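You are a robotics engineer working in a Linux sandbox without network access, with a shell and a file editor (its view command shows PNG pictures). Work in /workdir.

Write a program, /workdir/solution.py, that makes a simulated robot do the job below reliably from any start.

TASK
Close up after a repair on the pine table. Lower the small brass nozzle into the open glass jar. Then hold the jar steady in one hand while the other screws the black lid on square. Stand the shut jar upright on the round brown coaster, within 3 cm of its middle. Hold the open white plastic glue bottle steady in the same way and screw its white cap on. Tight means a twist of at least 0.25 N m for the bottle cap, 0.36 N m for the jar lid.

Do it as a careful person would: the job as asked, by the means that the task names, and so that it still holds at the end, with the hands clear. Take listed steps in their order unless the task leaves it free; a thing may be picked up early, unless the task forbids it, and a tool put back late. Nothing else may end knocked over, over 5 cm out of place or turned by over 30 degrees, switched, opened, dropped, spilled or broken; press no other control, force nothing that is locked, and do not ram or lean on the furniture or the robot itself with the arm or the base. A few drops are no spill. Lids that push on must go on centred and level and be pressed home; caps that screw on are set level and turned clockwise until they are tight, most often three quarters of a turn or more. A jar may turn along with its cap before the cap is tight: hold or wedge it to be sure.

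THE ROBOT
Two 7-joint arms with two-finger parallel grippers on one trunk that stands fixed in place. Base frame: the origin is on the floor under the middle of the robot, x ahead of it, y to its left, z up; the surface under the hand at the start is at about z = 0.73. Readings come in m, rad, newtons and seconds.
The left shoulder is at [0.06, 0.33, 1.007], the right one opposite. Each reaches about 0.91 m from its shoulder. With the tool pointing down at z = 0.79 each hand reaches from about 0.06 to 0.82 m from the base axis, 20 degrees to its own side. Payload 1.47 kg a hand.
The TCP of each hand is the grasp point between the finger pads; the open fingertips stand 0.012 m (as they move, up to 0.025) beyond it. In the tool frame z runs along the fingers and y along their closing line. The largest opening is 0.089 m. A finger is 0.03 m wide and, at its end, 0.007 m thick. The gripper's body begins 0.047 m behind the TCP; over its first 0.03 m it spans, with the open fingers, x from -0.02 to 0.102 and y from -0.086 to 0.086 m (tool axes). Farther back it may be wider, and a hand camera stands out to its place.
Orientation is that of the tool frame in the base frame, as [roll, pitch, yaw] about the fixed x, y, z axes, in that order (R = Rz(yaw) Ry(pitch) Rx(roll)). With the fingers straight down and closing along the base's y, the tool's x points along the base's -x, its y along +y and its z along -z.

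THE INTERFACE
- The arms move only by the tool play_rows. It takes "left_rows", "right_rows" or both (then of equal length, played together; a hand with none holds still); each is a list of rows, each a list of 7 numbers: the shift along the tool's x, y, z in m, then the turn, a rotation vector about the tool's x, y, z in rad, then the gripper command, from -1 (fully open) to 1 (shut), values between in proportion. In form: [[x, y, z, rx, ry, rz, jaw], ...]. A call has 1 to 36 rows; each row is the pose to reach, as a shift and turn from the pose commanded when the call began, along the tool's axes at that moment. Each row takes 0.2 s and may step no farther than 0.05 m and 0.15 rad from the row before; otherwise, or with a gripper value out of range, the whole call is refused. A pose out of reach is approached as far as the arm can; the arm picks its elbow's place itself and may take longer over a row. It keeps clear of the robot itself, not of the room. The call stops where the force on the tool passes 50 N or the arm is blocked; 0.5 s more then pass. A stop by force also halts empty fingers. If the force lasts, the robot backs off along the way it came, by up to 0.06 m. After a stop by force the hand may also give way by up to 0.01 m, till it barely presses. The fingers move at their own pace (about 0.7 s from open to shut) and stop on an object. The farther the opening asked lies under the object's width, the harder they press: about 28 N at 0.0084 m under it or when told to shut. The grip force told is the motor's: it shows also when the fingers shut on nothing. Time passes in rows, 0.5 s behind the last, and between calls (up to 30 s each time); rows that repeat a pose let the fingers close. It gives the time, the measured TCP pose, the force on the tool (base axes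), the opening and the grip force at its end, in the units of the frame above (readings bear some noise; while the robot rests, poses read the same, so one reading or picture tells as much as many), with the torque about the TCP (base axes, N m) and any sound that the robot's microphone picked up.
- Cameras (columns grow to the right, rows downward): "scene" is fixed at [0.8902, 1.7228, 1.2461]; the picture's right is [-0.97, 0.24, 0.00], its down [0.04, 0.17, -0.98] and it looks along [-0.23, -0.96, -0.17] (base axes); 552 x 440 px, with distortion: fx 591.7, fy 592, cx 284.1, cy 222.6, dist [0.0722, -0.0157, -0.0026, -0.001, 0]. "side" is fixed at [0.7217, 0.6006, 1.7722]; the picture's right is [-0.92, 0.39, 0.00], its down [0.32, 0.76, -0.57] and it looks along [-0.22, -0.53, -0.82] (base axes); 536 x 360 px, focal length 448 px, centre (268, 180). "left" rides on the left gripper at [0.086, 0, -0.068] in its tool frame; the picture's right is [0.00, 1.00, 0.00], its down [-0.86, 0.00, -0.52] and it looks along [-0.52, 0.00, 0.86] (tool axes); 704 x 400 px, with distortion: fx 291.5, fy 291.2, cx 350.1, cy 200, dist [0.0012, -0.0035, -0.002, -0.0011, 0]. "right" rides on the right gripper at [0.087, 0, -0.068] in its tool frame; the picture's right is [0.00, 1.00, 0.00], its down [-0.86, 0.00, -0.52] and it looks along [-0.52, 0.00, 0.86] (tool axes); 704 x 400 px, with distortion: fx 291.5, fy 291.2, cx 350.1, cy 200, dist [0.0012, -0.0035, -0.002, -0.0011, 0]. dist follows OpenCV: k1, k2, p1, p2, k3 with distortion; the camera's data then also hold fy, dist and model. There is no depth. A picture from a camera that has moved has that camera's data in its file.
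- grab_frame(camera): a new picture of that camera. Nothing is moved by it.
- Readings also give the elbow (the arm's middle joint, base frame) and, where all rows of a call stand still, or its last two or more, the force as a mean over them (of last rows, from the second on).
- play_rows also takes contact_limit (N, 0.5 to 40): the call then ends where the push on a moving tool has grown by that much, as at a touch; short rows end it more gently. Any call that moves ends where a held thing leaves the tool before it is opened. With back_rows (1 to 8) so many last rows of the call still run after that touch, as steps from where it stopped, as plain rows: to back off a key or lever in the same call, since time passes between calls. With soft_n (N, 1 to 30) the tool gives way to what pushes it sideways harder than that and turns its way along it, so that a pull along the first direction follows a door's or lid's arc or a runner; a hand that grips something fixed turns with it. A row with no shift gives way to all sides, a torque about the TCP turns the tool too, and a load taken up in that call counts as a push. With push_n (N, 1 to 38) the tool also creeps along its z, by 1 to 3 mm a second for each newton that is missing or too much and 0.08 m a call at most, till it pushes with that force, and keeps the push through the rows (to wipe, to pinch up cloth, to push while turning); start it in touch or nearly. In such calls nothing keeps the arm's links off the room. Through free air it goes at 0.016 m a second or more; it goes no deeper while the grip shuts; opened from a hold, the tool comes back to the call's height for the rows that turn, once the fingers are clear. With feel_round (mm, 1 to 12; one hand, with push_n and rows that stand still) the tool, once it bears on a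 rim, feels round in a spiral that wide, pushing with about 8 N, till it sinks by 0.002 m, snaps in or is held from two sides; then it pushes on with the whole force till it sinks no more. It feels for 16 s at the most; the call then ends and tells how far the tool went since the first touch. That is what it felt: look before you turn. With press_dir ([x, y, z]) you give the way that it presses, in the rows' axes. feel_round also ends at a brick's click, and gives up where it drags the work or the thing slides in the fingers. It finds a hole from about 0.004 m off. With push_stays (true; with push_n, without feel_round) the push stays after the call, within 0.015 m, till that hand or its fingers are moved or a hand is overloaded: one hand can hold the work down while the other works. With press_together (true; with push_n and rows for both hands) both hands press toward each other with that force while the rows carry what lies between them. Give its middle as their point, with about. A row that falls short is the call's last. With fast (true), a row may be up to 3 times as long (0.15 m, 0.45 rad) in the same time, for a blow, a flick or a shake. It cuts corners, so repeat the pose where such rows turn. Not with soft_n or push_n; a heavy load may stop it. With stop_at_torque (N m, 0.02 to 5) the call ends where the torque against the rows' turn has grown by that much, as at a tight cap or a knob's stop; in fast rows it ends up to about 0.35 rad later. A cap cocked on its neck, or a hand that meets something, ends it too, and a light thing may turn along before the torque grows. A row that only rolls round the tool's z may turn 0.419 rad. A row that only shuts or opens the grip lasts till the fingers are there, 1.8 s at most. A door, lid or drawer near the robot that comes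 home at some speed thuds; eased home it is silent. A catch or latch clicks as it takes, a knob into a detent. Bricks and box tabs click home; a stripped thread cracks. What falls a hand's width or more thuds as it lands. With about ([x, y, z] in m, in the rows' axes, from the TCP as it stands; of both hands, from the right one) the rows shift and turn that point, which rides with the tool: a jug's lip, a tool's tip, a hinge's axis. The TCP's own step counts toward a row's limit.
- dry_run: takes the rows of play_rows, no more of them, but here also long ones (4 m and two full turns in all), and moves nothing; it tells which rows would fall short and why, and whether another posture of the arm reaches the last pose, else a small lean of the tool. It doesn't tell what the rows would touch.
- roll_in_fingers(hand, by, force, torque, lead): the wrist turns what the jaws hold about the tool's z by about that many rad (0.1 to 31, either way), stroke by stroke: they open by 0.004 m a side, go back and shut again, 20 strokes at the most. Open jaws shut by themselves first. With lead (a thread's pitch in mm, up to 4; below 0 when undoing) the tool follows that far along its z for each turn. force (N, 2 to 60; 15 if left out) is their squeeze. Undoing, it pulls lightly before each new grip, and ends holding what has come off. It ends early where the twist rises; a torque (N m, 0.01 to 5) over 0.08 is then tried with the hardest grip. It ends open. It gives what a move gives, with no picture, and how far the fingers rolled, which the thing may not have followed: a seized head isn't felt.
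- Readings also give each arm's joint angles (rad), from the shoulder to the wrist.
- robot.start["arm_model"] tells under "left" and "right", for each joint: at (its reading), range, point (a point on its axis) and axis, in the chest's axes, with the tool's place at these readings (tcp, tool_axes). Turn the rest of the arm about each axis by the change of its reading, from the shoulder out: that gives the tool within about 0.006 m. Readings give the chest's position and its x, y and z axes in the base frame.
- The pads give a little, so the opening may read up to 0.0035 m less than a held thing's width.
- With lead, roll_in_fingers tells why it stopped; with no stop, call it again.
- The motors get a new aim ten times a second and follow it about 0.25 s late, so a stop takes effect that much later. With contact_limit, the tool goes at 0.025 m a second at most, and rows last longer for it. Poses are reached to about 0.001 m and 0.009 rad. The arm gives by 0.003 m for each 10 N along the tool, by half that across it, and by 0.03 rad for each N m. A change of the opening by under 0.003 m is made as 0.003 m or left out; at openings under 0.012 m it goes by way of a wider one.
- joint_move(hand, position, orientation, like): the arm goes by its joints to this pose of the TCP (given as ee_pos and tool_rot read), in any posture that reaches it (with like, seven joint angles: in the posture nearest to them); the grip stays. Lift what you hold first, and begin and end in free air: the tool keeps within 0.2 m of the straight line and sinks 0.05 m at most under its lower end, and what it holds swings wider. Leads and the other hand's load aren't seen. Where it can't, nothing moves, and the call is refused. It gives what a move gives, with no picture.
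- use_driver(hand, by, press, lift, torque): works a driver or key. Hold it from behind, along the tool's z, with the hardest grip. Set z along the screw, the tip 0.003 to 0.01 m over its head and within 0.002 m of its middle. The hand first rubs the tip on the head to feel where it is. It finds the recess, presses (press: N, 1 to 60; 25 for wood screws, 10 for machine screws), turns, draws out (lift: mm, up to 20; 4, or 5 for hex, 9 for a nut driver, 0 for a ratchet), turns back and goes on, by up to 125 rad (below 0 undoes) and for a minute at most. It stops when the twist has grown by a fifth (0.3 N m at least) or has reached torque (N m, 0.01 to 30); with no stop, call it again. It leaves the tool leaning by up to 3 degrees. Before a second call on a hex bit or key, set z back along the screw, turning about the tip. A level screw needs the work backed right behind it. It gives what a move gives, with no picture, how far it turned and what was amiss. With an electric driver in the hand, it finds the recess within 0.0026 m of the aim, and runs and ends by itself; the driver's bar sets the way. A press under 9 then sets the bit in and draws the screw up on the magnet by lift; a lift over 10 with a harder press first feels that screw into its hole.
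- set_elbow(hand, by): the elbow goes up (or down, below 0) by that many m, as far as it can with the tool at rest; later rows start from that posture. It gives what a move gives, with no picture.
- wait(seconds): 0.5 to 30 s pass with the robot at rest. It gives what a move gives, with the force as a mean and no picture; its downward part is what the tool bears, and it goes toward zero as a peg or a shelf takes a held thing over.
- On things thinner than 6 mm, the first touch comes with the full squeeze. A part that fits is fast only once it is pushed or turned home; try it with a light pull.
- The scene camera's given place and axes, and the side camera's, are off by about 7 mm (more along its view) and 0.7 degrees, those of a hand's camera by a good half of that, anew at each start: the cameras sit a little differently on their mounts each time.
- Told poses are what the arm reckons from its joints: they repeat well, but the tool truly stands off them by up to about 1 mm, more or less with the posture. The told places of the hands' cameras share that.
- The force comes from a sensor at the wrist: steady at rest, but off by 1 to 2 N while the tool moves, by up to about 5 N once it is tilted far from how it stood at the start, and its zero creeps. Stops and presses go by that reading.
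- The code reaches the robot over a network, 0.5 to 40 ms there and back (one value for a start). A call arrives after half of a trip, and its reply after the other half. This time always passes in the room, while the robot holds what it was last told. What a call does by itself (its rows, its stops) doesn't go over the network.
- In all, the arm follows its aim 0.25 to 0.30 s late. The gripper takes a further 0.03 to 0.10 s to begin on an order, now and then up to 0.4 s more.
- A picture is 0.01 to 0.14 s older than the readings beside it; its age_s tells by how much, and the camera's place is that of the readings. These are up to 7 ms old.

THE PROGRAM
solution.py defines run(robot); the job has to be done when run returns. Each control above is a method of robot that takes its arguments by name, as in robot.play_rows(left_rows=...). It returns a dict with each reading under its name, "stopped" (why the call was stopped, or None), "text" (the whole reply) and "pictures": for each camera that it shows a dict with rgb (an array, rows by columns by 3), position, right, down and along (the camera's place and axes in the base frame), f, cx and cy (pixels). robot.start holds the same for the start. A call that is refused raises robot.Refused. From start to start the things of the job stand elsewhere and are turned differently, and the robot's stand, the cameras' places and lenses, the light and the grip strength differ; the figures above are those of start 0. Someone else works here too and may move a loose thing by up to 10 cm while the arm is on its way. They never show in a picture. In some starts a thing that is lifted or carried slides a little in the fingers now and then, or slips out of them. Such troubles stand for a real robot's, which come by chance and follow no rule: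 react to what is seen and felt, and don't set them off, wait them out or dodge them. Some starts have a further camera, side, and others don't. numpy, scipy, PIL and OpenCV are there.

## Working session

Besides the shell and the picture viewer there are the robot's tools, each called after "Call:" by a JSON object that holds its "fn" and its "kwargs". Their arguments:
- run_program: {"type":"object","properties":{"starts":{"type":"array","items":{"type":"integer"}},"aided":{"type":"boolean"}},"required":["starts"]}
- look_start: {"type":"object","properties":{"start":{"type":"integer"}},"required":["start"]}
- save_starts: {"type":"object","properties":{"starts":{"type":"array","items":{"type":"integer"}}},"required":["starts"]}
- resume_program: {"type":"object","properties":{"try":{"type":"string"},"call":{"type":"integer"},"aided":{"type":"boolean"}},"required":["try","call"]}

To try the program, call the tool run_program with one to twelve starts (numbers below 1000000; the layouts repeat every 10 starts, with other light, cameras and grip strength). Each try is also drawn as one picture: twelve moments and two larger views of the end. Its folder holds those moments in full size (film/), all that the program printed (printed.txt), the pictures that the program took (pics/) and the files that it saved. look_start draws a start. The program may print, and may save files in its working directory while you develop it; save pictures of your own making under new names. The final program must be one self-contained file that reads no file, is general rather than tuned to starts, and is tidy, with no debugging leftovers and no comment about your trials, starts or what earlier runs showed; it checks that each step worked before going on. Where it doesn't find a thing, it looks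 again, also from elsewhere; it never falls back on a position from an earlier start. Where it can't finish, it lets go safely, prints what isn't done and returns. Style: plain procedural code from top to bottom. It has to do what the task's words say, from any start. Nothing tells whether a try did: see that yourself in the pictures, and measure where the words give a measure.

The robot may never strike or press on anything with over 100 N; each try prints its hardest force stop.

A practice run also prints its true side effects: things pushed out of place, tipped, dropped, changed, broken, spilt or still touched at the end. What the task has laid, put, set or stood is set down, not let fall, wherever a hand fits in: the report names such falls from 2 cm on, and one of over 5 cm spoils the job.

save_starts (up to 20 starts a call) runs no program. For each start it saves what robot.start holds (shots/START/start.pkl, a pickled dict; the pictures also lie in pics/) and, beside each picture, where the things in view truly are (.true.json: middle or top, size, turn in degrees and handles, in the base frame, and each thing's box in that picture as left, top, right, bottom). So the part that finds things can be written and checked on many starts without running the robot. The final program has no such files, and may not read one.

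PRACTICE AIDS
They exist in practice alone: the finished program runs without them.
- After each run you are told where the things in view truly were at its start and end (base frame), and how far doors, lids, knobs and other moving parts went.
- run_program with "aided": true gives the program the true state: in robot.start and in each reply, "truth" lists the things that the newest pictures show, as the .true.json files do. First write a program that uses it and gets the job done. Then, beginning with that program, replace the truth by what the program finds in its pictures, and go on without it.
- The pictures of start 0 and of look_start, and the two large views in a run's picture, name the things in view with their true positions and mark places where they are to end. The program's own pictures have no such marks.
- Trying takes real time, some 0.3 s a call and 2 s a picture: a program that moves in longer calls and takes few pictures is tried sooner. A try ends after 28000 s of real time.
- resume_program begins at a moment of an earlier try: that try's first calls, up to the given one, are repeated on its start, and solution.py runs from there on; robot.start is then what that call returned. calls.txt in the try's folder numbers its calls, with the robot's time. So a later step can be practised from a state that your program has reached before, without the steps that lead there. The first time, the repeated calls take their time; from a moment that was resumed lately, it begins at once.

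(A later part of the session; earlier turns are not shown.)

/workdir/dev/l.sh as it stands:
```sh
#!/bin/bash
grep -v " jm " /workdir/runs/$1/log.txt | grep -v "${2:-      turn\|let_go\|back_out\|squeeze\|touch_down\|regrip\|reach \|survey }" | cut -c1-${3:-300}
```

```bash
cd /workdir; cat /tmp/sc.txt | cut -c1-330; cat /tmp/m_ly.txt /tmp/m_j.txt | cut -c1-420
```

```text
013s3:0   | lid 0.81/1.3 e4 (false 0.34) | jar 0.80/2.0 e3 (false 0.20) | bottle 0.74/1.1 e4 (false 0.38) | coaster 0.75/1.4 e3 (false 0.38) | cap 0.75/1.5 e7 (false 0.39) | nozzle 0.70/2.0 e2 (false 0.17) 8s
013s3:13  | lid 0.80/1.4 e3 (false 0.35) | jar 0.77/2.0 e1 (false 0.26) | bottle 0.75/1.1 e3 (false 0.37) | coaster 0.78/1.3 e2 (false 0.39) | cap 0.73/1.5 e5 (false 0.40) | lying nozzle 0.30/1.0 e201 UNSURE (false 0.30) 7s
013s3:21  | shut jar 0.86/2.0 e2 (false 0.35) | bottle 0.75/1.2 e3 (false 0.36) | coaster 0.78/1.4 e2 (false 0.41) | cap 0.67/0.7 e4 (false 0.37) 4s
013s3:26  | shut jar 0.76/1.0 e2 (false 0.33) | bottle 0.73/1.0 e3 (false 0.51) | coaster 0.80/1.3 e1 (false 0.38) | cap 0.67/0.7 e4 (false 0.35) 5s
013s3:34  | shut jar 0.77/1.1 e2 (false 0.35) | shut bottle 0.74/1.2 e1 (false 0.66!) | coaster 0.74/1.0 e1 (false 0.42) 4s
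014s4:0   | lid 0.85/2.0 e3 (false 0.33) | jar 0.88/2.7 e4 (false 0.28) | bottle 0.77/1.3 e2 (false 0.38) | coaster 0.72/1.0 e4 (false 0.49) | cap 0.80/2.0 e3 (false 0.42) | nozzle 0.70/2.0 e4 (false 0.16) 8s
014s4:11  | lid 0.85/2.0 e0 (false 0.33) | jar 0.80/1.7 e1 (false 0.40) | bottle 0.75/1.5 e1 (false 0.42) | coaster 0.74/1.0 e1 (false 0.50) | cap 0.79/2.0 e1 (false 0.41) | lying nozzle 0.71/1.3 e1 (false 0.28) 8s
014s4:18  | lid 0.85/2.0 e1 (false 0.33) | jar 0.86/2.4 e1 (false 0.25) | bottle 0.70/1.2 e2 (false 0.42) | coaster 0.74/1.0 e1 (false 0.48) | cap 0.81/2.0 e1 (false 0.39) | lying nozzle 0.28/0.3 e632 UNSURE (false 0.28) 14s
014s4:26  | shut jar 0.88/2.2 e2 (false 0.39) | bottle 0.70/1.2 e2 (false 0.40) | coaster 0.74/1.0 e1 (false 0.49) | cap 0.80/1.9 e1 (false 0.39) 5s
014s5:0   | lid 0.85/2.0 e9 (false 0.36) | jar 0.84/2.0 e4 (false 0.46) | bottle 0.79/1.4 e7 (false 0.35) | coaster 0.83/1.7 e11 (false 0.29) | cap 0.70/1.0 e6 (false 0.43) | nozzle 0.72/2.1 e3 (false 0.22) 9s
014s5:16  | lid 0.84/1.8 e2 (false 0.37) | jar 0.82/2.0 e0 (false 0.29) | bottle 0.78/1.4 e2 (false 0.33) | coaster 0.79/1.3 e3 (false 0.30) | cap 0.72/1.0 e2 (false 0.43) | lying nozzle 0.17/0.6 e424 UNSURE (false 0.17) 18s
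014s5:24  | shut jar 0.86/2.0 e1 (false 0.43) | bottle 0.78/1.3 e2 (false 0.35) | coaster 0.79/1.3 e3 (false 0.33) | cap 0.72/1.0 e1 (false 0.40) 12s
014s5:29  | shut jar 0.73/1.0 e2 (false 0.43) | bottle 0.77/1.3 e3 (false 0.48) | coaster 0.77/1.2 e3 (false 0.33) | cap 0.71/1.0 e2 (false 0.43) 11s
014s5:36  | shut jar 0.73/1.0 e2 (false 0.42) | bottle 0.74/1.0 e0 (false 0.32) | coaster 0.73/0.9 e4 (false 0.35) | cap 0.39/0.6 e694 UNSURE (false 0.39) 10s
014s7:0   | lid 0.85/2.0 e2 (false 0.46) | jar 0.82/1.5 e1 (false 0.29) | bottle 0.78/1.2 e7 (false 0.31) | coaster 0.68/0.7 e4 (false 0.34) | cap 0.76/1.0 e7 (false 0.40) | nozzle 0.63/2.0 e2 (false 0.21) 11s
014s7:17  | lid 0.86/2.0 e1 (false 0.33) | jar 0.82/1.5 e1 (false 0.24) | bottle 0.77/1.1 e0 (false 0.30) | coaster 0.70/0.8 e2 (false 0.26) | cap 0.79/1.4 e1 (false 0.39) | lying nozzle 0.25/0.9 e637 UNSURE (false 0.25) 12s
014s7:47  | shut jar 0.84/1.6 e2 (false 0.35) | bottle 0.76/1.1 e0 (false 0.30) | coaster 0.69/0.7 e4 (false 0.35) | cap 0.80/1.3 e2 (false 0.41) 9s
014s7:56  | shut jar 0.75/1.0 e1 (false 0.39) | bottle 0.79/1.2 e1 (false 0.38) | coaster 0.67/0.6 e4 (false 0.33) | cap 0.76/1.0 e1 (false 0.38) 11s
014s7:64  | shut jar 0.76/1.0 e1 (false 0.43) | shut bottle 0.79/1.4 e1 (false 0.50) | coaster 0.66/0.6 e4 (false 0.29) 5s
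014s9:0   | lid 0.86/2.0 e3 (false 0.34) | jar 0.80/1.5 e5 (false 0.18) | bottle 0.72/1.1 e2 (false 0.33) | coaster 0.73/0.9 e4 (false 0.26) | cap 0.77/2.0 e3 (false 0.37) | nozzle 0.62/1.0 e1 (false 0.17) 18s
014s9:13  | lid 0.86/2.0 e2 (false 0.34) | jar 0.74/1.0 e1 (false 0.44) | bottle 0.71/1.1 e2 (false 0.33) | coaster 0.73/0.9 e3 (false 0.30) | cap 0.73/2.0 e2 (false 0.36) | lying nozzle 0.34/0.2 e672 UNSURE (false 0.34) 15s
014s9:21  | shut jar 0.71/1.0 e4 (false 0.40) | bottle 0.72/1.1 e2 (false 0.29) | coaster 0.72/0.9 e1 (false 0.26) | cap 0.76/2.0 e1 (false 0.41) 8s
014s9:26  | shut jar 0.75/1.0 e2 (false 0.40) | bottle 0.71/1.1 e2 (false 0.39) | coaster 0.69/0.7 e1 (false 0.26) | cap 0.73/2.0 e1 (false 0.36) 8s
014s9:34  | shut jar 0.74/1.0 e1 (false 0.40) | shut bottle 0.53/0.5 e747 (false 0.53!) | coaster 0.54/0.4 e2 UNSURE (false 0.29) 8s
100 OK  end sim 367s calls 196 pics 37 cpu 76s ['jar: left screws, stroke 1.91, hold heading -15', 'carry jar', 'bottle: left screws, stroke 2.10, hold heading 15'] 
101 BAD end sim 693s calls 308 pics 86 cpu 72s ["Setback: the right hand shut to 0.000 m, which is not the nozzle's width.", "Setback: the right hand shut to 0.000 m, which is not the nozzle's width.", "Setback: the right hand shut to 0.000 m, which is not the nozzle's width.", "Setback: the right hand shut to 0.000 m, which is not the nozzle's width.", "Setback: the right hand shut to 0.000 m, which is not the nozzl
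102 BAD end sim 672s calls 275 pics 87 cpu 223s ["Setback: the right hand shut to 0.000 m, which is not the nozzle's width.", "Setback: the right hand shut to 0.000 m, which is not the nozzle's width.", "Setback: the right hand shut to 0.000 m, which is not the nozzle's width.", "Setback: the right hand shut to 0.000 m, which is not the nozzle's width.", "Setback: the right hand shut to 0.000 m, which is not the nozz
103 OK  end sim 345s calls 189 pics 36 cpu 56s ['jar: right screws, stroke 1.91, hold heading -120', 'carry jar', 'bottle: right screws, stroke 2.10, hold heading -90'] 
104 OK  end sim 359s calls 198 pics 37 cpu 134s ['jar: right screws, stroke 1.34, hold heading -120', 'carry jar', 'bottle: left screws, stroke 2.10, hold heading 120'] 
105 OK  end sim 353s calls 198 pics 37 cpu 102s ['jar: left screws, stroke 1.15, hold heading 120', 'carry jar', 'bottle: left screws, stroke 2.10, hold heading 105'] 
106 BAD end sim 652s calls 272 pics 86 cpu 93s ["Setback: the right hand shut to 0.000 m, which is not the nozzle's width.", "Setback: the right hand shut to 0.000 m, which is not the nozzle's width.", "Setback: the right hand shut to 0.000 m, which is not the nozzle's width.", "Setback: the right hand shut to 0.000 m, which is not the nozzle's width.", "Setback: the right hand shut to 0.000 m, which is not the nozzl
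107 OK  end sim 420s calls 226 pics 42 cpu 190s ['carry lid', 'jar: right screws, stroke 1.91, hold heading -105', 'carry jar', 'bottle: left screws, stroke 2.10, hold heading 105'] 
108 OK  end sim 566s calls 295 pics 61 cpu 140s ["Setback: the left hand shut to 0.000 m, which is not the nozzle's width.", "Setback: the left hand shut to 0.000 m, which is not the nozzle's width.", "Setback: the right hand shut to 0.000 m, which is not the nozzle's width.", "Setback: the left hand shut to 0.000 m, which is not the nozzle's width.", "Setback: the left hand shut to 0.000 m, which is not the nozzle's
109 OK  end sim 425s calls 235 pics 42 cpu 125s ['Setback: no way was found to take the nozzle.', 'Setback: no way was found to take the nozzle.', 'jar: left screws, stroke 1.34, hold heading -150', 'carry jar', 'bottle: left screws, stroke 2.10, hold heading 105'] 
110 OK  end sim 358s calls 192 pics 36 cpu 95s ['jar: left screws, stroke 1.91, hold heading 75', 'carry jar', 'bottle: left screws, stroke 2.10, hold heading 0'] 
111 BAD end sim 699s calls 302 pics 86 cpu 119s ["Setback: the right hand shut to 0.000 m, which is not the nozzle's width.", "Setback: the right hand shut to 0.000 m, which is not the nozzle's width.", "Setback: the right hand shut to 0.000 m, which is not the nozzle's width.", "Setback: the right hand shut to 0.000 m, which is not the nozzle's width.", "Setback: the right hand shut to 0.000 m, which is not the nozz
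112 BAD end sim 698s calls 294 pics 86 cpu 87s ['carry nozzle', "Setback: the right hand shut to 0.000 m, which is not the nozzle's width.", "Setback: the right hand shut to 0.000 m, which is not the nozzle's width.", "Setback: the right hand shut to 0.000 m, which is not the nozzle's width.", "Setback: the right hand shut to 0.000 m, which is not the nozzle's width.", "Setback: the right hand shut to 0.000 m, which 
113 BAD end sim 642s calls 254 pics 86 cpu 96s ["Setback: the right hand shut to 0.000 m, which is not the nozzle's width.", "Setback: the right hand shut to 0.000 m, which is not the nozzle's width.", "Setback: the right hand shut to 0.000 m, which is not the nozzle's width.", "Setback: the right hand shut to 0.000 m, which is not the nozzle's width.", "Setback: the right hand shut to 0.000 m, which is not the nozzl
114 OK  end sim 407s calls 228 pics 42 cpu 149s ['jar: right screws, stroke 1.34, hold heading -120', 'carry jar', 'carry cap', 'bottle: right screws, stroke 2.10, hold heading -105'] 
115 OK  end sim 361s calls 193 pics 36 cpu 125s ['jar: left screws, stroke 1.34, hold heading 90', 'carry jar', 'bottle: left screws, stroke 2.10, hold heading 30'] 
116 OK  end sim 509s calls 263 pics 52 cpu 197s ["Setback: the right hand shut to 0.000 m, which is not the nozzle's width.", "Setback: the right hand shut to 0.000 m, which is not the nozzle's width.", "Setback: the right hand shut to 0.000 m, which is not the nozzle's width.", 'jar: left screws, stroke 1.34, hold heading 75', 'carry jar', 'bottle: left screws, stroke 2.10, hold heading 15'] 
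117 OK  end sim 400s calls 219 pics 42 cpu 155s ['carry lid', 'jar: right screws, stroke 1.72, hold heading -105', 'carry jar', 'bottle: left screws, stroke 2.10, hold heading 105'] 
118 OK  end sim 388s calls 215 pics 42 cpu 200s ["Setback: the right hand shut to 0.000 m, which is not the nozzle's width.", 'jar: right screws, stroke 1.53, hold heading -105', 'carry jar', 'bottle: right screws, stroke 2.10, hold heading 165'] 
119 OK  end sim 359s calls 201 pics 37 cpu 139s ['jar: right screws, stroke 1.91, hold heading -45', 'carry jar', 'bottle: left screws, stroke 2.10, hold heading 105'] 
20 OK  end sim 363s calls 199 pics 38 cpu 131s ['jar: left screws, stroke 1.53, hold heading 150', 'carry jar', 'bottle: left screws, stroke 2.10, hold heading 0', 'Setback: no clear way was found for the right arm.'] [('jar', array([0.377, 0.025])), ('nozzle', array([ 0.394, -0.054]))]
21 OK  end sim 357s calls 200 pics 37 cpu 113s ['jar: right screws, stroke 1.53, hold heading -90', 'carry jar', 'bottle: left screws, stroke 2.10, hold heading 0'] [('jar', array([0.471, 0.011])), ('bottle', array([0.663, 0.223]))]
22 OK  end sim 350s calls 197 pics 37 cpu 61s ['jar: left screws, stroke 1.53, hold heading 135', 'carry jar', 'bottle: left screws, stroke 2.10, hold heading 120'] [('bottle', array([0.373, 0.159])), ('lid', array([0.432, 0.059]))]
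23 OK  end sim 335s calls 188 pics 37 cpu 52s ['jar: right screws, stroke 1.91, hold heading -120', 'carry jar', 'bottle: right screws, stroke 2.10, hold heading -105'] [('coaster', array([ 0.704, -0.381])), ('lid', array([ 0.249, -0.097]))]
24 BAD end sim 464s calls 237 pics 63 cpu 361s ['jar: right screws, stroke 1.53, hold heading -105', 'carry jar', 'Setback: no way was found to carry the jar.', 'carry jar', 'Setback: no way was found to carry the jar.', 'carry jar', 'Setback: no way was found to carry the jar.', 'carry jar', 'Setback: no way was found to carry the jar.', 'carry jar', 'Setback: no way was found to carry the jar.', 'carry jar', 'Setba
25 OK  end sim 351s calls 199 pics 37 cpu 111s ['jar: right screws, stroke 1.15, hold heading -120', 'carry jar', 'bottle: left screws, stroke 2.10, hold heading 105'] [('lid', array([0.256, 0.186])), ('bottle', array([0.43 , 0.326]))]
26 OK  end sim 360s calls 204 pics 37 cpu 128s ['jar: left screws, stroke 1.72, hold heading 150', 'carry jar', 'bottle: right screws, stroke 2.10, hold heading -105'] [('jar', array([ 0.416, -0.21 ])), ('cap', array([0.262, 0.328]))]
27 OK  end sim 487s calls 269 pics 52 cpu 273s ['Setback: the lid cannot be fetched.', 'carry lid', 'jar: right screws, stroke 1.53, hold heading -105', 'carry jar', 'carry cap', 'bottle: left screws, stroke 2.10, hold heading 75'] [('bottle', array([0.565, 0.242])), ('jar', array([ 0.479, -0.224]))]
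28 OK  end sim 518s calls 282 pics 57 cpu 349s ['Setback: the lid cannot be fetched.', 'Setback: the lid cannot be fetched.', 'Setback: the lid cannot be fetched.', 'Setback: the lid cannot be fetched.', 'follow failed', 'follow failed', 'follow failed', 'follow failed', 'follow failed', 'follow failed', 'follow failed', 'jar: right screws, stroke 1.53, hold heading -105', 'carry jar', 'bottle: right screws, stroke 2
29 OK  end sim 367s calls 204 pics 37 cpu 117s ['jar: left screws, stroke 1.91, hold heading 180', 'carry jar', 'bottle: left screws, stroke 2.10, hold heading 0'] [('jar', array([ 0.327, -0.216])), ('cap', array([0.459, 0.098]))]
30 OK  end sim 347s calls 195 pics 37 cpu 102s ['jar: left screws, stroke 1.53, hold heading 150', 'carry jar', 'bottle: left screws, stroke 2.10, hold heading 0'] [('jar', array([ 0.373, -0.014])), ('nozzle', array([ 0.355, -0.096]))]
31 OK  end sim 351s calls 192 pics 37 cpu 71s ['jar: right screws, stroke 1.91, hold heading -45', 'carry jar', 'bottle: left screws, stroke 2.10, hold heading 15'] [('nozzle', array([ 0.314, -0.301])), ('lid', array([0.396, 0.128]))]
32 OK  end sim 347s calls 195 pics 37 cpu 79s ['jar: left screws, stroke 1.72, hold heading 150', 'carry jar', 'bottle: right screws, stroke 2.10, hold heading -135'] [('coaster', array([ 0.736, -0.303])), ('lid', array([0.437, 0.05 ]))]
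33 OK  end sim 337s calls 195 pics 37 cpu 52s ['jar: left screws, stroke 1.15, hold heading 120', 'carry jar', 'bottle: right screws, stroke 2.10, hold heading -90'] [('nozzle', array([ 0.422, -0.405])), ('bottle', array([0.349, 0.143]))]
34 BAD end sim 319s calls 154 pics 48 cpu 91s ['Setback: no clear posture was found.', 'Setback: no clear posture was found.', 'Setback: no clear posture was found.', 'Setback: no clear posture was found.', 'Setback: no clear posture was found.', 'Setback: no clear posture was found.', 'Setback: no clear posture was found.', 'Setback: no clear posture was found.', 'Setback: no clear posture was found.', 'Setback: no 
35 OK  end sim 361s calls 195 pics 37 cpu 176s ['jar: left screws, stroke 1.91, hold heading 120', 'carry jar', 'bottle: left screws, stroke 2.10, hold heading 15'] [('cap', array([0.342, 0.332])), ('bottle', array([0.468, 0.233]))]
36 OK  end sim 351s calls 190 pics 37 cpu 135s ['jar: left screws, stroke 1.72, hold heading 150', 'carry jar', 'bottle: left screws, stroke 2.10, hold heading 105'] [('jar', array([ 0.367, -0.074])), ('bottle', array([0.46, 0.14]))]
37 OK  end sim 350s calls 194 pics 37 cpu 104s ['jar: right screws, stroke 1.91, hold heading -30', 'carry jar', 'bottle: left screws, stroke 2.10, hold heading 90'] [('cap', array([0.359, 0.346])), ('coaster', array([ 0.897, -0.367]))]
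38 BAD end sim 283s calls 137 pics 48 cpu 124s ['Setback: no clear posture was found.', 'Setback: no clear posture was found.', 'Setback: no clear posture was found.', 'Setback: no clear posture was found.', 'Setback: no clear posture was found.', 'Setback: no clear posture was found.', 'Setback: no clear posture was found.', 'Setback: no clear posture was found.', 'Setback: no clear posture was found.', 'Setback: no
39 OK  end sim 410s calls 232 pics 42 cpu 182s ['carry lid', 'jar: right screws, stroke 1.72, hold heading -120', 'carry jar', 'bottle: right screws, stroke 2.10, hold heading -105'] [('lid', array([ 0.362, -0.037])), ('bottle', array([0.526, 0.177]))]
40 OK  end sim 362s calls 196 pics 37 cpu 87s ['jar: left screws, stroke 2.10, hold heading 120', 'carry jar', 'bottle: left screws, stroke 2.10, hold heading 60'] [('cap', array([0.356, 0.269])), ('bottle', array([0.587, 0.231]))]
41 OK  end sim 346s calls 195 pics 37 cpu 125s ['jar: left screws, stroke 1.53, hold heading 150', 'carry jar', 'bottle: left screws, stroke 2.10, hold heading 75'] [('bottle', array([0.512, 0.224])), ('jar', array([ 0.393, -0.125]))]
42 OK  end sim 347s calls 196 pics 37 cpu 49s ['jar: left screws, stroke 1.53, hold heading 135', 'carry jar', 'bottle: right screws, stroke 2.10, hold heading -120'] [('cap', array([0.323, 0.213])), ('lid', array([0.427, 0.053]))]
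43 OK  end sim 332s calls 183 pics 37 cpu 49s ['jar: right screws, stroke 1.91, hold heading -90', 'carry jar', 'bottle: right screws, stroke 2.10, hold heading -75'] [('coaster', array([ 0.578, -0.4  ])), ('bottle', array([0.436, 0.195]))]
44 OK  end sim 399s calls 223 pics 42 cpu 123s ['jar: right screws, stroke 1.91, hold heading -120', 'carry jar', 'carry cap', 'bottle: right screws, stroke 2.10, hold heading -105'] [('cap', array([0.342, 0.155])), ('jar', array([ 0.395, -0.141]))]
45 OK  end sim 352s calls 201 pics 37 cpu 127s ['jar: left screws, stroke 1.15, hold heading 120', 'carry jar', 'bottle: left screws, stroke 2.10, hold heading 105'] [('coaster', array([ 0.633, -0.381])), ('lid', array([0.252, 0.077]))]
46 OK  end sim 352s calls 201 pics 37 cpu 91s ['jar: left screws, stroke 1.53, hold heading -165', 'carry jar', 'bottle: left screws, stroke 2.10, hold heading 120'] [('nozzle', array([0.378, 0.021])), ('jar', array([ 0.376, -0.187]))]
47 OK  end sim 404s calls 223 pics 42 cpu 133s ['carry lid', 'jar: right screws, stroke 1.72, hold heading -120', 'carry jar', 'bottle: left screws, stroke 2.10, hold heading 105'] [('coaster', array([ 0.903, -0.33 ])), ('jar', array([ 0.36 , -0.233]))]
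48 OK  end sim 363s calls 203 pics 37 cpu 153s ['jar: right screws, stroke 1.53, hold heading -105', 'carry jar', 'bottle: left screws, stroke 2.10, hold heading 120'] [('cap', array([0.364, 0.141])), ('coaster', array([ 0.737, -0.308]))]
49 OK  end sim 404s calls 224 pics 42 cpu 110s ['carry lid', 'jar: right screws, stroke 1.72, hold heading -120', 'carry jar', 'bottle: left screws, stroke 2.10, hold heading 105'] [('nozzle', array([ 0.698, -0.459])), ('lid', array([ 0.465, -0.112]))]
```

```bash
cd /workdir; dev/l.sh 022_start8 | sed -n 1,140p
```

```text
[0] find_room  ->  cpu 1.2 table [ 0.608 -0.017] laptop [ 0.658 -0.036]
[14]  find_room  ->  cpu 3.1 table [ 0.605 -0.016] laptop [ 0.658 -0.038]
[14]  sort_out  ->  cpu 3.9 #2 lid [ 0.3114 -0.0039] s0.86/2.0 err [ 0.4 -3.9]; jar [ 0.4618 -0.214 ] s0.85/1.8 err [-0.2 -3. ]; bottle [0.2725 0.102 ] s0.69/1.1 err [ 1.5 -0. ]; coaster [ 0.8251 -0.2889] s0.74/1.0 err [1.1 3.1]; cap [0.3124 0.2011] s0.76/1.0 err [1.4 1.1]; nozzle [ 0.4231 -0.0191] 
[30]   look_at left jar ->  cpu 0.3 #3 jar [ 0.4636 -0.2083] s0.77/1.0 err [1.6 2.7]
[34]   look_at left jar ->  cpu 0.3 #4 jar [ 0.4606 -0.211 ] s0.77/1.0 err [-1.4  0. ]
[38]   look_at left jar ->  cpu 0.4 #5 jar [ 0.4634 -0.213 ] s0.77/1.0 err [ 1.4 -2. ]
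[38]  calibrate left ->  cpu 3.2 [-1.3 -1.1  2.9  0.1  3.1 -3.1] lid [ 0.3126 -0.0009] s0.86/2.0 err [ 1.6 -0.9]; jar [ 0.4627 -0.2106] s0.77/1.0 err [0.7 0.4]; bottle [0.2722 0.1012] s0.69/1.1 err [ 1.2 -0.8]; coaster [ 0.8251 -0.2889] s0.74/1.0 err [1.1 3.1]; cap [0.3123 0.1989] s0.76/1.0 err [ 1.
[48]   look_at right jar ->  cpu 0.2 #6 jar [ 0.4604 -0.2081] s0.77/1.0 err [-1.6  2.9]
[52]   look_at right jar ->  cpu 0.2 #7 jar [ 0.4595 -0.2159] s0.77/1.0 err [-2.5 -4.9]
[58]   look_at right jar ->  cpu 0.4 #8 jar [ 0.4669 -0.2131] s0.77/1.0 err [ 4.9 -2.1]
[58]  calibrate right ->  cpu 3.0 [ 3.8  0.7 -5.1  3.5 -2.4  0. ] lid [ 0.3126 -0.0037] s0.86/2.0 err [ 1.6 -3.7]; jar [ 0.4621 -0.2124] s0.77/1.0 err [ 0.1 -1.4]; bottle [0.2722 0.1012] s0.69/1.1 err [ 1.2 -0.8]; coaster [ 0.8251 -0.2889] s0.74/1.0 err [1.1 3.1]; cap [0.3123 0.1989] s0.76/1.0 err [
Next: lower the nozzle into the jar.
[58]  nozzle_options nozzle -> 1 cpu 2.1
[65]  look_at right nozzle ->  cpu 0.3 #9 nozzle [ 0.4231 -0.0169] s0.60/1.0 err [ 0.1 -0.9]
[71]  look_at right nozzle ->  cpu 0.3 #10 nozzle [ 0.4236 -0.0169] s0.61/1.0 err [ 0.6 -0.9]
[81]  grasp nozzle ->  cpu 0.0 p=[0.4234, -0.017, 0.7769] F=[-0.2, -0.2, 0.2] Tz=0.0 o=0.0141 
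[82] take nozzle ->  cpu 0.0 p=[0.4233, -0.0171, 0.8276] F=[-0.3, 0.0, -0.5] Tz=0.01 o=0.0141 
      TRUE nozzle [0.423, -0.016, 0.751] -> [0.462, -0.211, 0.905] tilt 0
[88]  look_at right jar ->  cpu 0.3 #11 jar [ 0.4631 -0.2127] s0.77/1.0 err [ 1.1 -1.7]
      TRUE nozzle [0.462, -0.211, 0.905] -> [0.463, -0.213, 0.869] tilt 1
[93]  look_at right jar ->  cpu 0.3 #12 jar [ 0.4625 -0.2119] s0.71/0.8 err [ 0.5 -0.9]
      TRUE nozzle [0.463, -0.213, 0.869] -> [0.461, -0.212, 0.755] tilt 0
[120]  sort_out  ->  cpu 5.3 #15 lid [ 0.3123 -0.0015] s0.86/2.0 err [ 1.3 -1.5]; jar [ 0.4624 -0.2127] s0.84/1.8 err [ 1.4 -1.7]; bottle [0.2723 0.1009] s0.67/1.1 err [ 1.3 -1.1]; coaster [ 0.8242 -0.2932] s0.71/1.0 err [ 0.2 -1.2]; cap [0.3125 0.1985] s0.75/1.0 err [ 1.5 -1.5]; nozzle MISSING
Next: screw the lid on the jar.
[134]   fetch_options lid jar right -> 1 cpu 3.0 p=[0.2997, -0.3104, 1.0398] F=[-0.1, -0.2, 0.0] Tz=0.01 o=0.0888 
[134]   fetch_options lid jar right -> 1 cpu 3.9 p=[0.2997, -0.3104, 1.0398] F=[-0.1, -0.2, 0.0] Tz=0.01 o=0.0888 
[134]   fetch_options lid jar right -> 0 cpu 1.3 p=[0.2997, -0.3104, 1.0398] F=[-0.1, -0.2, 0.0] Tz=0.01 o=0.0888 
[134]   fetch_options lid jar right -> 0 cpu 1.4 p=[0.2997, -0.3104, 1.0398] F=[-0.1, -0.2, 0.0] Tz=0.01 o=0.0888 
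[134]   fetch_options lid jar right -> 0 cpu 1.3 p=[0.2997, -0.3104, 1.0398] F=[-0.1, -0.2, 0.0] Tz=0.01 o=0.0888 
[134]   fetch_options lid jar left -> 0 cpu 0.6 p=[0.2997, 0.45, 1.0402] F=[0.1, 0.0, -0.2] Tz=-0.01 o=0.0888 
[134]   fetch_options lid jar right -> 0 cpu 1.4 p=[0.2997, -0.3104, 1.0398] F=[-0.1, -0.2, 0.0] Tz=0.01 o=0.0888 
[134]   fetch_options lid jar right -> 0 cpu 1.1 p=[0.2997, -0.3104, 1.0398] F=[-0.1, -0.2, 0.0] Tz=0.01 o=0.0888 
[134]   fetch_options lid jar right -> 0 cpu 1.3 p=[0.2997, -0.3104, 1.0398] F=[-0.1, -0.2, 0.0] Tz=0.01 o=0.0888 
[134]   fetch_options lid jar right -> 0 cpu 1.3 p=[0.2997, -0.3104, 1.0398] F=[-0.1, -0.2, 0.0] Tz=0.01 o=0.0888 
[134]   fetch_options lid jar right -> 0 cpu 1.5 p=[0.2997, -0.3104, 1.0398] F=[-0.1, -0.2, 0.0] Tz=0.01 o=0.0888 
[134]   fetch_options lid jar left -> 0 cpu 0.9 p=[0.2997, 0.45, 1.0402] F=[0.1, 0.0, -0.2] Tz=-0.01 o=0.0888 
[134]   fetch_options lid jar right -> 0 cpu 1.4 p=[0.2997, -0.3104, 1.0398] F=[-0.1, -0.2, 0.0] Tz=0.01 o=0.0888 
[134]   fetch_options lid jar right -> 0 cpu 1.2 p=[0.2997, -0.3104, 1.0398] F=[-0.1, -0.2, 0.0] Tz=0.01 o=0.0888 
[134]   fetch_options lid jar right -> 0 cpu 1.2 p=[0.2997, -0.3104, 1.0398] F=[-0.1, -0.2, 0.0] Tz=0.01 o=0.0888 
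[134]   fetch_options lid jar left -> 0 cpu 0.4 p=[0.2997, 0.45, 1.0402] F=[0.1, 0.0, -0.2] Tz=-0.01 o=0.0888 
[134]   fetch_options lid jar right -> 0 cpu 1.3 p=[0.2997, -0.3104, 1.0398] F=[-0.1, -0.2, 0.0] Tz=0.01 o=0.0888 
[134]   fetch_options lid jar right -> 0 cpu 1.1 p=[0.2997, -0.3104, 1.0398] F=[-0.1, -0.2, 0.0] Tz=0.01 o=0.0888 
[134]   fetch_options lid jar right -> 0 cpu 1.2 p=[0.2997, -0.3104, 1.0398] F=[-0.1, -0.2, 0.0] Tz=0.01 o=0.0888 
[134]   fetch_options lid jar right -> 0 cpu 1.2 p=[0.2997, -0.3104, 1.0398] F=[-0.1, -0.2, 0.0] Tz=0.01 o=0.0888 
[134]   fetch_options lid jar right -> 0 cpu 4.0 p=[0.2997, -0.3104, 1.0398] F=[-0.1, -0.2, 0.0] Tz=0.01 o=0.0888 
[134]   fetch_options lid jar right -> 0 cpu 1.1 p=[0.2997, -0.3104, 1.0398] F=[-0.1, -0.2, 0.0] Tz=0.01 o=0.0888 
[134]   fetch_options lid jar right -> 0 cpu 1.5 p=[0.2997, -0.3104, 1.0398] F=[-0.1, -0.2, 0.0] Tz=0.01 o=0.0888 
[134]   fetch_options lid jar left -> 0 cpu 0.8 p=[0.2997, 0.45, 1.0402] F=[0.1, 0.0, -0.2] Tz=-0.01 o=0.0888 
[134]   fetch_options lid jar left -> 0 cpu 0.3 p=[0.2997, 0.45, 1.0402] F=[0.1, 0.0, -0.2] Tz=-0.01 o=0.0888 
[134]   fetch_options lid jar left -> 0 cpu 0.3 p=[0.2997, 0.45, 1.0402] F=[0.1, 0.0, -0.2] Tz=-0.01 o=0.0888 
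[134]   fetch_options lid jar left -> 0 cpu 0.3 p=[0.2997, 0.45, 1.0402] F=[0.1, 0.0, -0.2] Tz=-0.01 o=0.0888 
[134]   fetch_options lid jar left -> 0 cpu 0.3 p=[0.2997, 0.45, 1.0402] F=[0.1, 0.0, -0.2] Tz=-0.01 o=0.0888 
[134]   fetch_options lid jar right -> 0 cpu 1.3 p=[0.2997, -0.3104, 1.0398] F=[-0.1, -0.2, 0.0] Tz=0.01 o=0.0888 
[134]   fetch_options lid jar left -> 0 cpu 0.3 p=[0.2997, 0.45, 1.0402] F=[0.1, 0.0, -0.2] Tz=-0.01 o=0.0888 
[134]  hold_options jar -> 2 cpu 40.1
[168]  look_at left jar ->  cpu 0.2 #16 jar [ 0.4609 -0.211 ] s0.76/1.0 err [-0.1  0. ]
[173]  look_at left jar ->  cpu 0.2 #17 jar [ 0.4611 -0.2109] s0.74/0.9 err [0.1 0.1]
[181] grasp jar ->  cpu 0.0 p=[0.4632, -0.2032, 0.7898] F=[1.0, 0.6, -1.5] Tz=-0.08 o=0.0655 
[181]  fetch_options lid jar right -> 0 cpu 4.0 p=[0.2999, -0.3099, 1.0401] F=[0.0, 0.1, -0.1] Tz=0.0 o=0.0888 
Setback: the lid cannot be fetched.
[209]  sort_out  ->  cpu 4.4 #20 lid [ 0.3122 -0.0016] s0.86/2.0 err [ 1.2 -1.6]; jar [ 0.4624 -0.2125] s0.85/1.8 err [ 1.4 -1.5]; bottle [0.2723 0.1008] s0.53/2.0 err [ 1.3 -1.2]; coaster [ 0.8234 -0.2939] s0.73/1.0 err [-0.6 -1.9]; cap [0.312  0.1985] s0.80/2.0 err [ 1.  -1.5]; nozzle MISSING
Next: screw the lid on the jar.
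[226]   fetch_options lid jar left -> 0 cpu 0.3 p=[0.2999, 0.4499, 1.04] F=[0.0, 0.1, -0.2] Tz=0.01 o=0.0888 
[226]   fetch_options lid jar right -> 0 cpu 4.0 p=[0.3798, -0.3094, 1.0402] F=[-0.3, 0.0, -0.4] Tz=0.01 o=0.0888 
[226]   fetch_options lid jar right -> 0 cpu 1.0 p=[0.3798, -0.3094, 1.0402] F=[-0.3, 0.0, -0.4] Tz=0.01 o=0.0888 
[226]   fetch_options lid jar right -> 0 cpu 1.1 p=[0.3798, -0.3094, 1.0402] F=[-0.3, 0.0, -0.4] Tz=0.01 o=0.0888 
[226]   fetch_options lid jar left -> 0 cpu 0.3 p=[0.2999, 0.4499, 1.04] F=[0.0, 0.1, -0.2] Tz=0.01 o=0.0888 
[226]   fetch_options lid jar left -> 0 cpu 0.7 p=[0.2999, 0.4499, 1.04] F=[0.0, 0.1, -0.2] Tz=0.01 o=0.0888 
[226]   fetch_options lid jar right -> 1 cpu 2.0 p=[0.3798, -0.3094, 1.0402] F=[-0.3, 0.0, -0.4] Tz=0.01 o=0.0888 
[226]   fetch_options lid jar left -> 0 cpu 0.4 p=[0.2999, 0.4499, 1.04] F=[0.0, 0.1, -0.2] Tz=0.01 o=0.0888 
[226]   fetch_options lid jar right -> 0 cpu 1.2 p=[0.3798, -0.3094, 1.0402] F=[-0.3, 0.0, -0.4] Tz=0.01 o=0.0888 
[226]   fetch_options lid jar left -> 0 cpu 0.3 p=[0.2999, 0.4499, 1.04] F=[0.0, 0.1, -0.2] Tz=0.01 o=0.0888 
[226]   fetch_options lid jar left -> 0 cpu 0.9 p=[0.2999, 0.4499, 1.04] F=[0.0, 0.1, -0.2] Tz=0.01 o=0.0888 
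[226]   fetch_options lid jar right -> 0 cpu 1.2 p=[0.3798, -0.3094, 1.0402] F=[-0.3, 0.0, -0.4] Tz=0.01 o=0.0888 
[226]   fetch_options lid jar right -> 0 cpu 1.1 p=[0.3798, -0.3094, 1.0402] F=[-0.3, 0.0, -0.4] Tz=0.01 o=0.0888 
[226]   fetch_options lid jar right -> 0 cpu 1.1 p=[0.3798, -0.3094, 1.0402] F=[-0.3, 0.0, -0.4] Tz=0.01 o=0.0888 
[226]   fetch_options lid jar right -> 0 cpu 4.2 p=[0.3798, -0.3094, 1.0402] F=[-0.3, 0.0, -0.4] Tz=0.01 o=0.0888 
[226]   fetch_options lid jar left -> 0 cpu 0.8 p=[0.2999, 0.4499, 1.04] F=[0.0, 0.1, -0.2] Tz=0.01 o=0.0888 
[226]   fetch_options lid jar left -> 0 cpu 0.3 p=[0.2999, 0.4499, 1.04] F=[0.0, 0.1, -0.2] Tz=0.01 o=0.0888 
[226]   fetch_options lid jar right -> 0 cpu 1.2 p=[0.3798, -0.3094, 1.0402] F=[-0.3, 0.0, -0.4] Tz=0.01 o=0.0888 
[226]   fetch_options lid jar right -> 0 cpu 1.3 p=[0.3798, -0.3094, 1.0402] F=[-0.3, 0.0, -0.4] Tz=0.01 o=0.0888 
[226]   fetch_options lid jar left -> 0 cpu 0.2 p=[0.2999, 0.4499, 1.04] F=[0.0, 0.1, -0.2] Tz=0.01 o=0.0888 
[226]   fetch_options lid jar left -> 0 cpu 0.3 p=[0.2999, 0.4499, 1.04] F=[0.0, 0.1, -0.2] Tz=0.01 o=0.0888 
[226]   fetch_options lid jar left -> 0 cpu 0.3 p=[0.2999, 0.4499, 1.04] F=[0.0, 0.1, -0.2] Tz=0.01 o=0.0888 
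[226]   fetch_options lid jar right -> 0 cpu 1.1 p=[0.3798, -0.3094, 1.0402] F=[-0.3, 0.0, -0.4] Tz=0.01 o=0.0888 
[226]   fetch_options lid jar right -> 0 cpu 3.9 p=[0.3798, -0.3094, 1.0402] F=[-0.3, 0.0, -0.4] Tz=0.01 o=0.0888 
[226]   fetch_options lid jar right -> 0 cpu 1.2 p=[0.3798, -0.3094, 1.0402] F=[-0.3, 0.0, -0.4] Tz=0.01 o=0.0888 
[226]   fetch_options lid jar left -> 0 cpu 1.0 p=[0.2999, 0.4499, 1.04] F=[0.0, 0.1, -0.2] Tz=0.01 o=0.0888 
[226]   fetch_options lid jar left -> 0 cpu 0.3 p=[0.2999, 0.4499, 1.04] F=[0.0, 0.1, -0.2] Tz=0.01 o=0.0888 
[226]   fetch_options lid jar left -> 0 cpu 0.7 p=[0.2999, 0.4499, 1.04] F=[0.0, 0.1, -0.2] Tz=0.01 o=0.0888 
[226]   fetch_options lid jar left -> 0 cpu 0.7 p=[0.2999, 0.4499, 1.04] F=[0.0, 0.1, -0.2] Tz=0.01 o=0.0888 
[226]   fetch_options lid jar right -> 0 cpu 1.4 p=[0.3798, -0.3094, 1.0402] F=[-0.3, 0.0, -0.4] Tz=0.01 o=0.0888 
[226]  hold_options jar -> 1 cpu 36.9
[260]  look_at left jar ->  cpu 0.3 #21 jar [ 0.4605 -0.2109] s0.76/1.0 err [-0.5  0.1]
[265]  look_at left jar ->  cpu 0.2 #22 jar [ 0.4601 -0.2101] s0.73/0.9 err [-0.9  0.9]
[276] grasp jar ->  cpu 0.0 p=[0.4623, -0.2022, 0.7897] F=[1.0, 0.9, -1.5] Tz=-0.11 o=0.0655 
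[276]  fetch_options lid jar right -> 1 cpu 1.8 p=[0.3803, -0.3095, 1.0405] F=[-0.1, 0.3, -0.3] Tz=0.02 o=0.0888 
[281]  look_at right lid ->  cpu 0.2 #23 lid [ 0.312  -0.0019] s0.75/1.0 err [ 1.  -1.9]
[286]  look_at right lid ->  cpu 0.2 #24 lid [ 0.3125 -0.0018] s0.75/1.0 err [ 1.5 -1.8]
[298]  grasp lid ->  cpu 0.0 p=[0.3126, -0.0013, 0.7537] F=[-0.3, 0.1, -0.3] Tz=0.01 o=0.0561 
[298] take lid ->  cpu 0.0 p=[0.3128, -0.0012, 0.8036] F=[-0.2, 0.3, -0.2] Tz=0.01 o=0.0561 
      TRUE lid [0.311, 0.0, 0.737] -> [0.459, -0.209, 0.902] tilt 1
[308]  look_at right jar ->  cpu 0.2 #25 jar [ 0.4616 -0.2119] s0.62/0.9 err [ 1.6 -0.9]
[314] set_on jar ->  cpu 0.0 p=[0.4614, -0.2117, 0.8436] F=[0.3, 0.7, -0.4] Tz=0.02 o=0.0561 stopped in row 7 (right hand): the force on the tool changed by as muc
[355] screw jar ->  cpu 0.2 p=[0.4602, -0.2125, 0.8422] F=[-2.9, 0.8, 0.3] Tz=0.52 o=0.0552 
      TRUE lid [0.459, -0.209, 0.902] -> [0.46, -0.211, 0.824] tilt 0
[382]  sort_out  ->  cpu 2.5 #28 shut jar [ 0.4599 -0.2105] s0.84/1.7 err [-0.1  0.5]; bottle [0.2721 0.1011] s0.56/2.0 err [ 1.1 -0.9]; coaster [ 0.8248 -0.2945] s0.72/1.1 err [ 0.8 -2.5]; cap [0.3118 0.1992] s0.77/2.0 err [ 0.8 -0.8]
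Next: stand the jar on the coaster.
[386]  shifting_options jar  coaster -> 1 cpu 8.3
[402]  look_at right jar ->  cpu 0.1 #29 shut jar [ 0.4601 -0.2121] s0.76/1.0 err [ 0.1 -1.1]
[406]  look_at right jar ->  cpu 0.1 #30 shut jar [ 0.4613 -0.213 ] s0.76/1.0 err [ 1.3 -2. ]
[417]  grasp jar ->  cpu 0.0 p=[0.4566, -0.2076, 0.7928] F=[0.5, 0.4, -0.8] Tz=-0.08 o=0.0655 
[418] take jar ->  cpu 0.0 p=[0.4559, -0.2089, 0.832] F=[0.7, -0.3, -4.2] Tz=-0.07 o=0.0655 
[434] set_down jar ->  cpu 0.0 p=[0.8173, -0.2948, 0.801] F=[0.5, -0.2, -1.1] Tz=0.0 o=0.0773 
      TRUE nozzle [0.46, -0.211, 0.755] -> [0.822, -0.298, 0.763] tilt 0
      TRUE jar [0.46, -0.211, 0.779] -> [0.824, -0.294, 0.787] tilt 0
      TRUE lid [0.46, -0.211, 0.824] -> [0.824, -0.294, 0.832] tilt 0
[449]  sort_out  ->  cpu 2.6 #33 shut jar [ 0.8235 -0.2954] s0.68/1.0 err [-0.5 -1.4]; bottle [0.2716 0.1013] s0.57/1.1 err [ 0.6 -0.7]; coaster [ 0.8259 -0.2931] s0.69/0.7 err [ 1.9 -1.1]; cap [0.3119 0.199 ] s0.75/1.0 err [ 0.9 -1. ]
Next: screw the cap on the bottle.
[459]   fetch_options cap bottle left -> 1 cpu 1.7 p=[0.3001, 0.4498, 1.0402] F=[-0.1, 0.2, 0.1] Tz=-0.01 o=0.088 
[459]   fetch_options cap bottle right -> 0 cpu 1.1 p=[0.3001, -0.31, 1.0395] F=[-0.5, 0.0, -0.4] Tz=0.02 o=0.0888 
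[459]   fetch_options cap bottle right -> 0 cpu 1.0 p=[0.3001, -0.31, 1.0395] F=[-0.5, 0.0, -0.4] Tz=0.02 o=0.0888 
[459]   fetch_options cap bottle right -> 0 cpu 1.1 p=[0.3001, -0.31, 1.0395] F=[-0.5, 0.0, -0.4] Tz=0.02 o=0.0888 
[459]   fetch_options cap bottle left -> 1 cpu 1.6 p=[0.3001, 0.4498, 1.0402] F=[-0.1, 0.2, 0.1] Tz=-0.01 o=0.088 
[459]   fetch_options cap bottle left -> 1 cpu 1.9 p=[0.3001, 0.4498, 1.0402] F=[-0.1, 0.2, 0.1] Tz=-0.01 o=0.088 
[459]   fetch_options cap bottle left -> 1 cpu 1.6 p=[0.3001, 0.4498, 1.0402] F=[-0.1, 0.2, 0.1] Tz=-0.01 o=0.088 
[459]  hold_options bottle -> 4 cpu 12.5
[476]  look_at right bottle -> None cpu 0.2 #34 bottle [0.2716 0.1013] s0.57/1.1 err [ 0.6 -0.7]
[481]   look_at right bottle ->  cpu 0.2 #35 bottle [0.272  0.1003] s0.68/1.0 err [ 1.  -1.7]
[481]  look_around right bottle ->  cpu 0.5 p=[0.1761, 0.1578, 0.9874] F=[-0.4, -0.2, -0.5] Tz=0.03 o=0.0739 
[485]   fetch_options cap bottle left -> 1 cpu 1.9 p=[0.3, 0.4499, 1.0401] F=[0.1, 0.3, -0.1] Tz=-0.01 o=0.088 
[485]   fetch_options cap bottle right -> 0 cpu 1.0 p=[0.3007, -0.3792, 1.0397] F=[-0.3, 0.1, -0.6] Tz=0.01 o=0.0739 
[485]   fetch_options cap bottle left -> 1 cpu 1.7 p=[0.3, 0.4499, 1.0401] F=[0.1, 0.3, -0.1] Tz=-0.01 o=0.088 
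[485]   fetch_options cap bottle right -> 0 cpu 1.0 p=[0.3007, -0.3792, 1.0397] F=[-0.3, 0.1, -0.6] Tz=0.01 o=0.0739 
[485]   fetch_options cap bottle right -> 0 cpu 1.2 p=[0.3007, -0.3792, 1.0397] F=[-0.3, 0.1, -0.6] Tz=0.01 o=0.0739 
[485]   fetch_options cap bottle left -> 1 cpu 2.0 p=[0.3, 0.4499, 1.0401] F=[0.1, 0.3, -0.1] Tz=-0.01 o=0.088 
[485]   fetch_options cap bottle right -> 0 cpu 1.1 p=[0.3007, -0.3792, 1.0397] F=[-0.3, 0.1, -0.6] Tz=0.01 o=0.0739 
[485]   fetch_options cap bottle right -> 0 cpu 1.0 p=[0.3007, -0.3792, 1.0397] F=[-0.3, 0.1, -0.6] Tz=0.01 o=0.0739 
[485]   fetch_options cap bottle left -> 1 cpu 1.5 p=[0.3, 0.4499, 1.0401] F=[0.1, 0.3, -0.1] Tz=-0.01 o=0.088 
[485]  hold_options bottle -> 4 cpu 14.5
```

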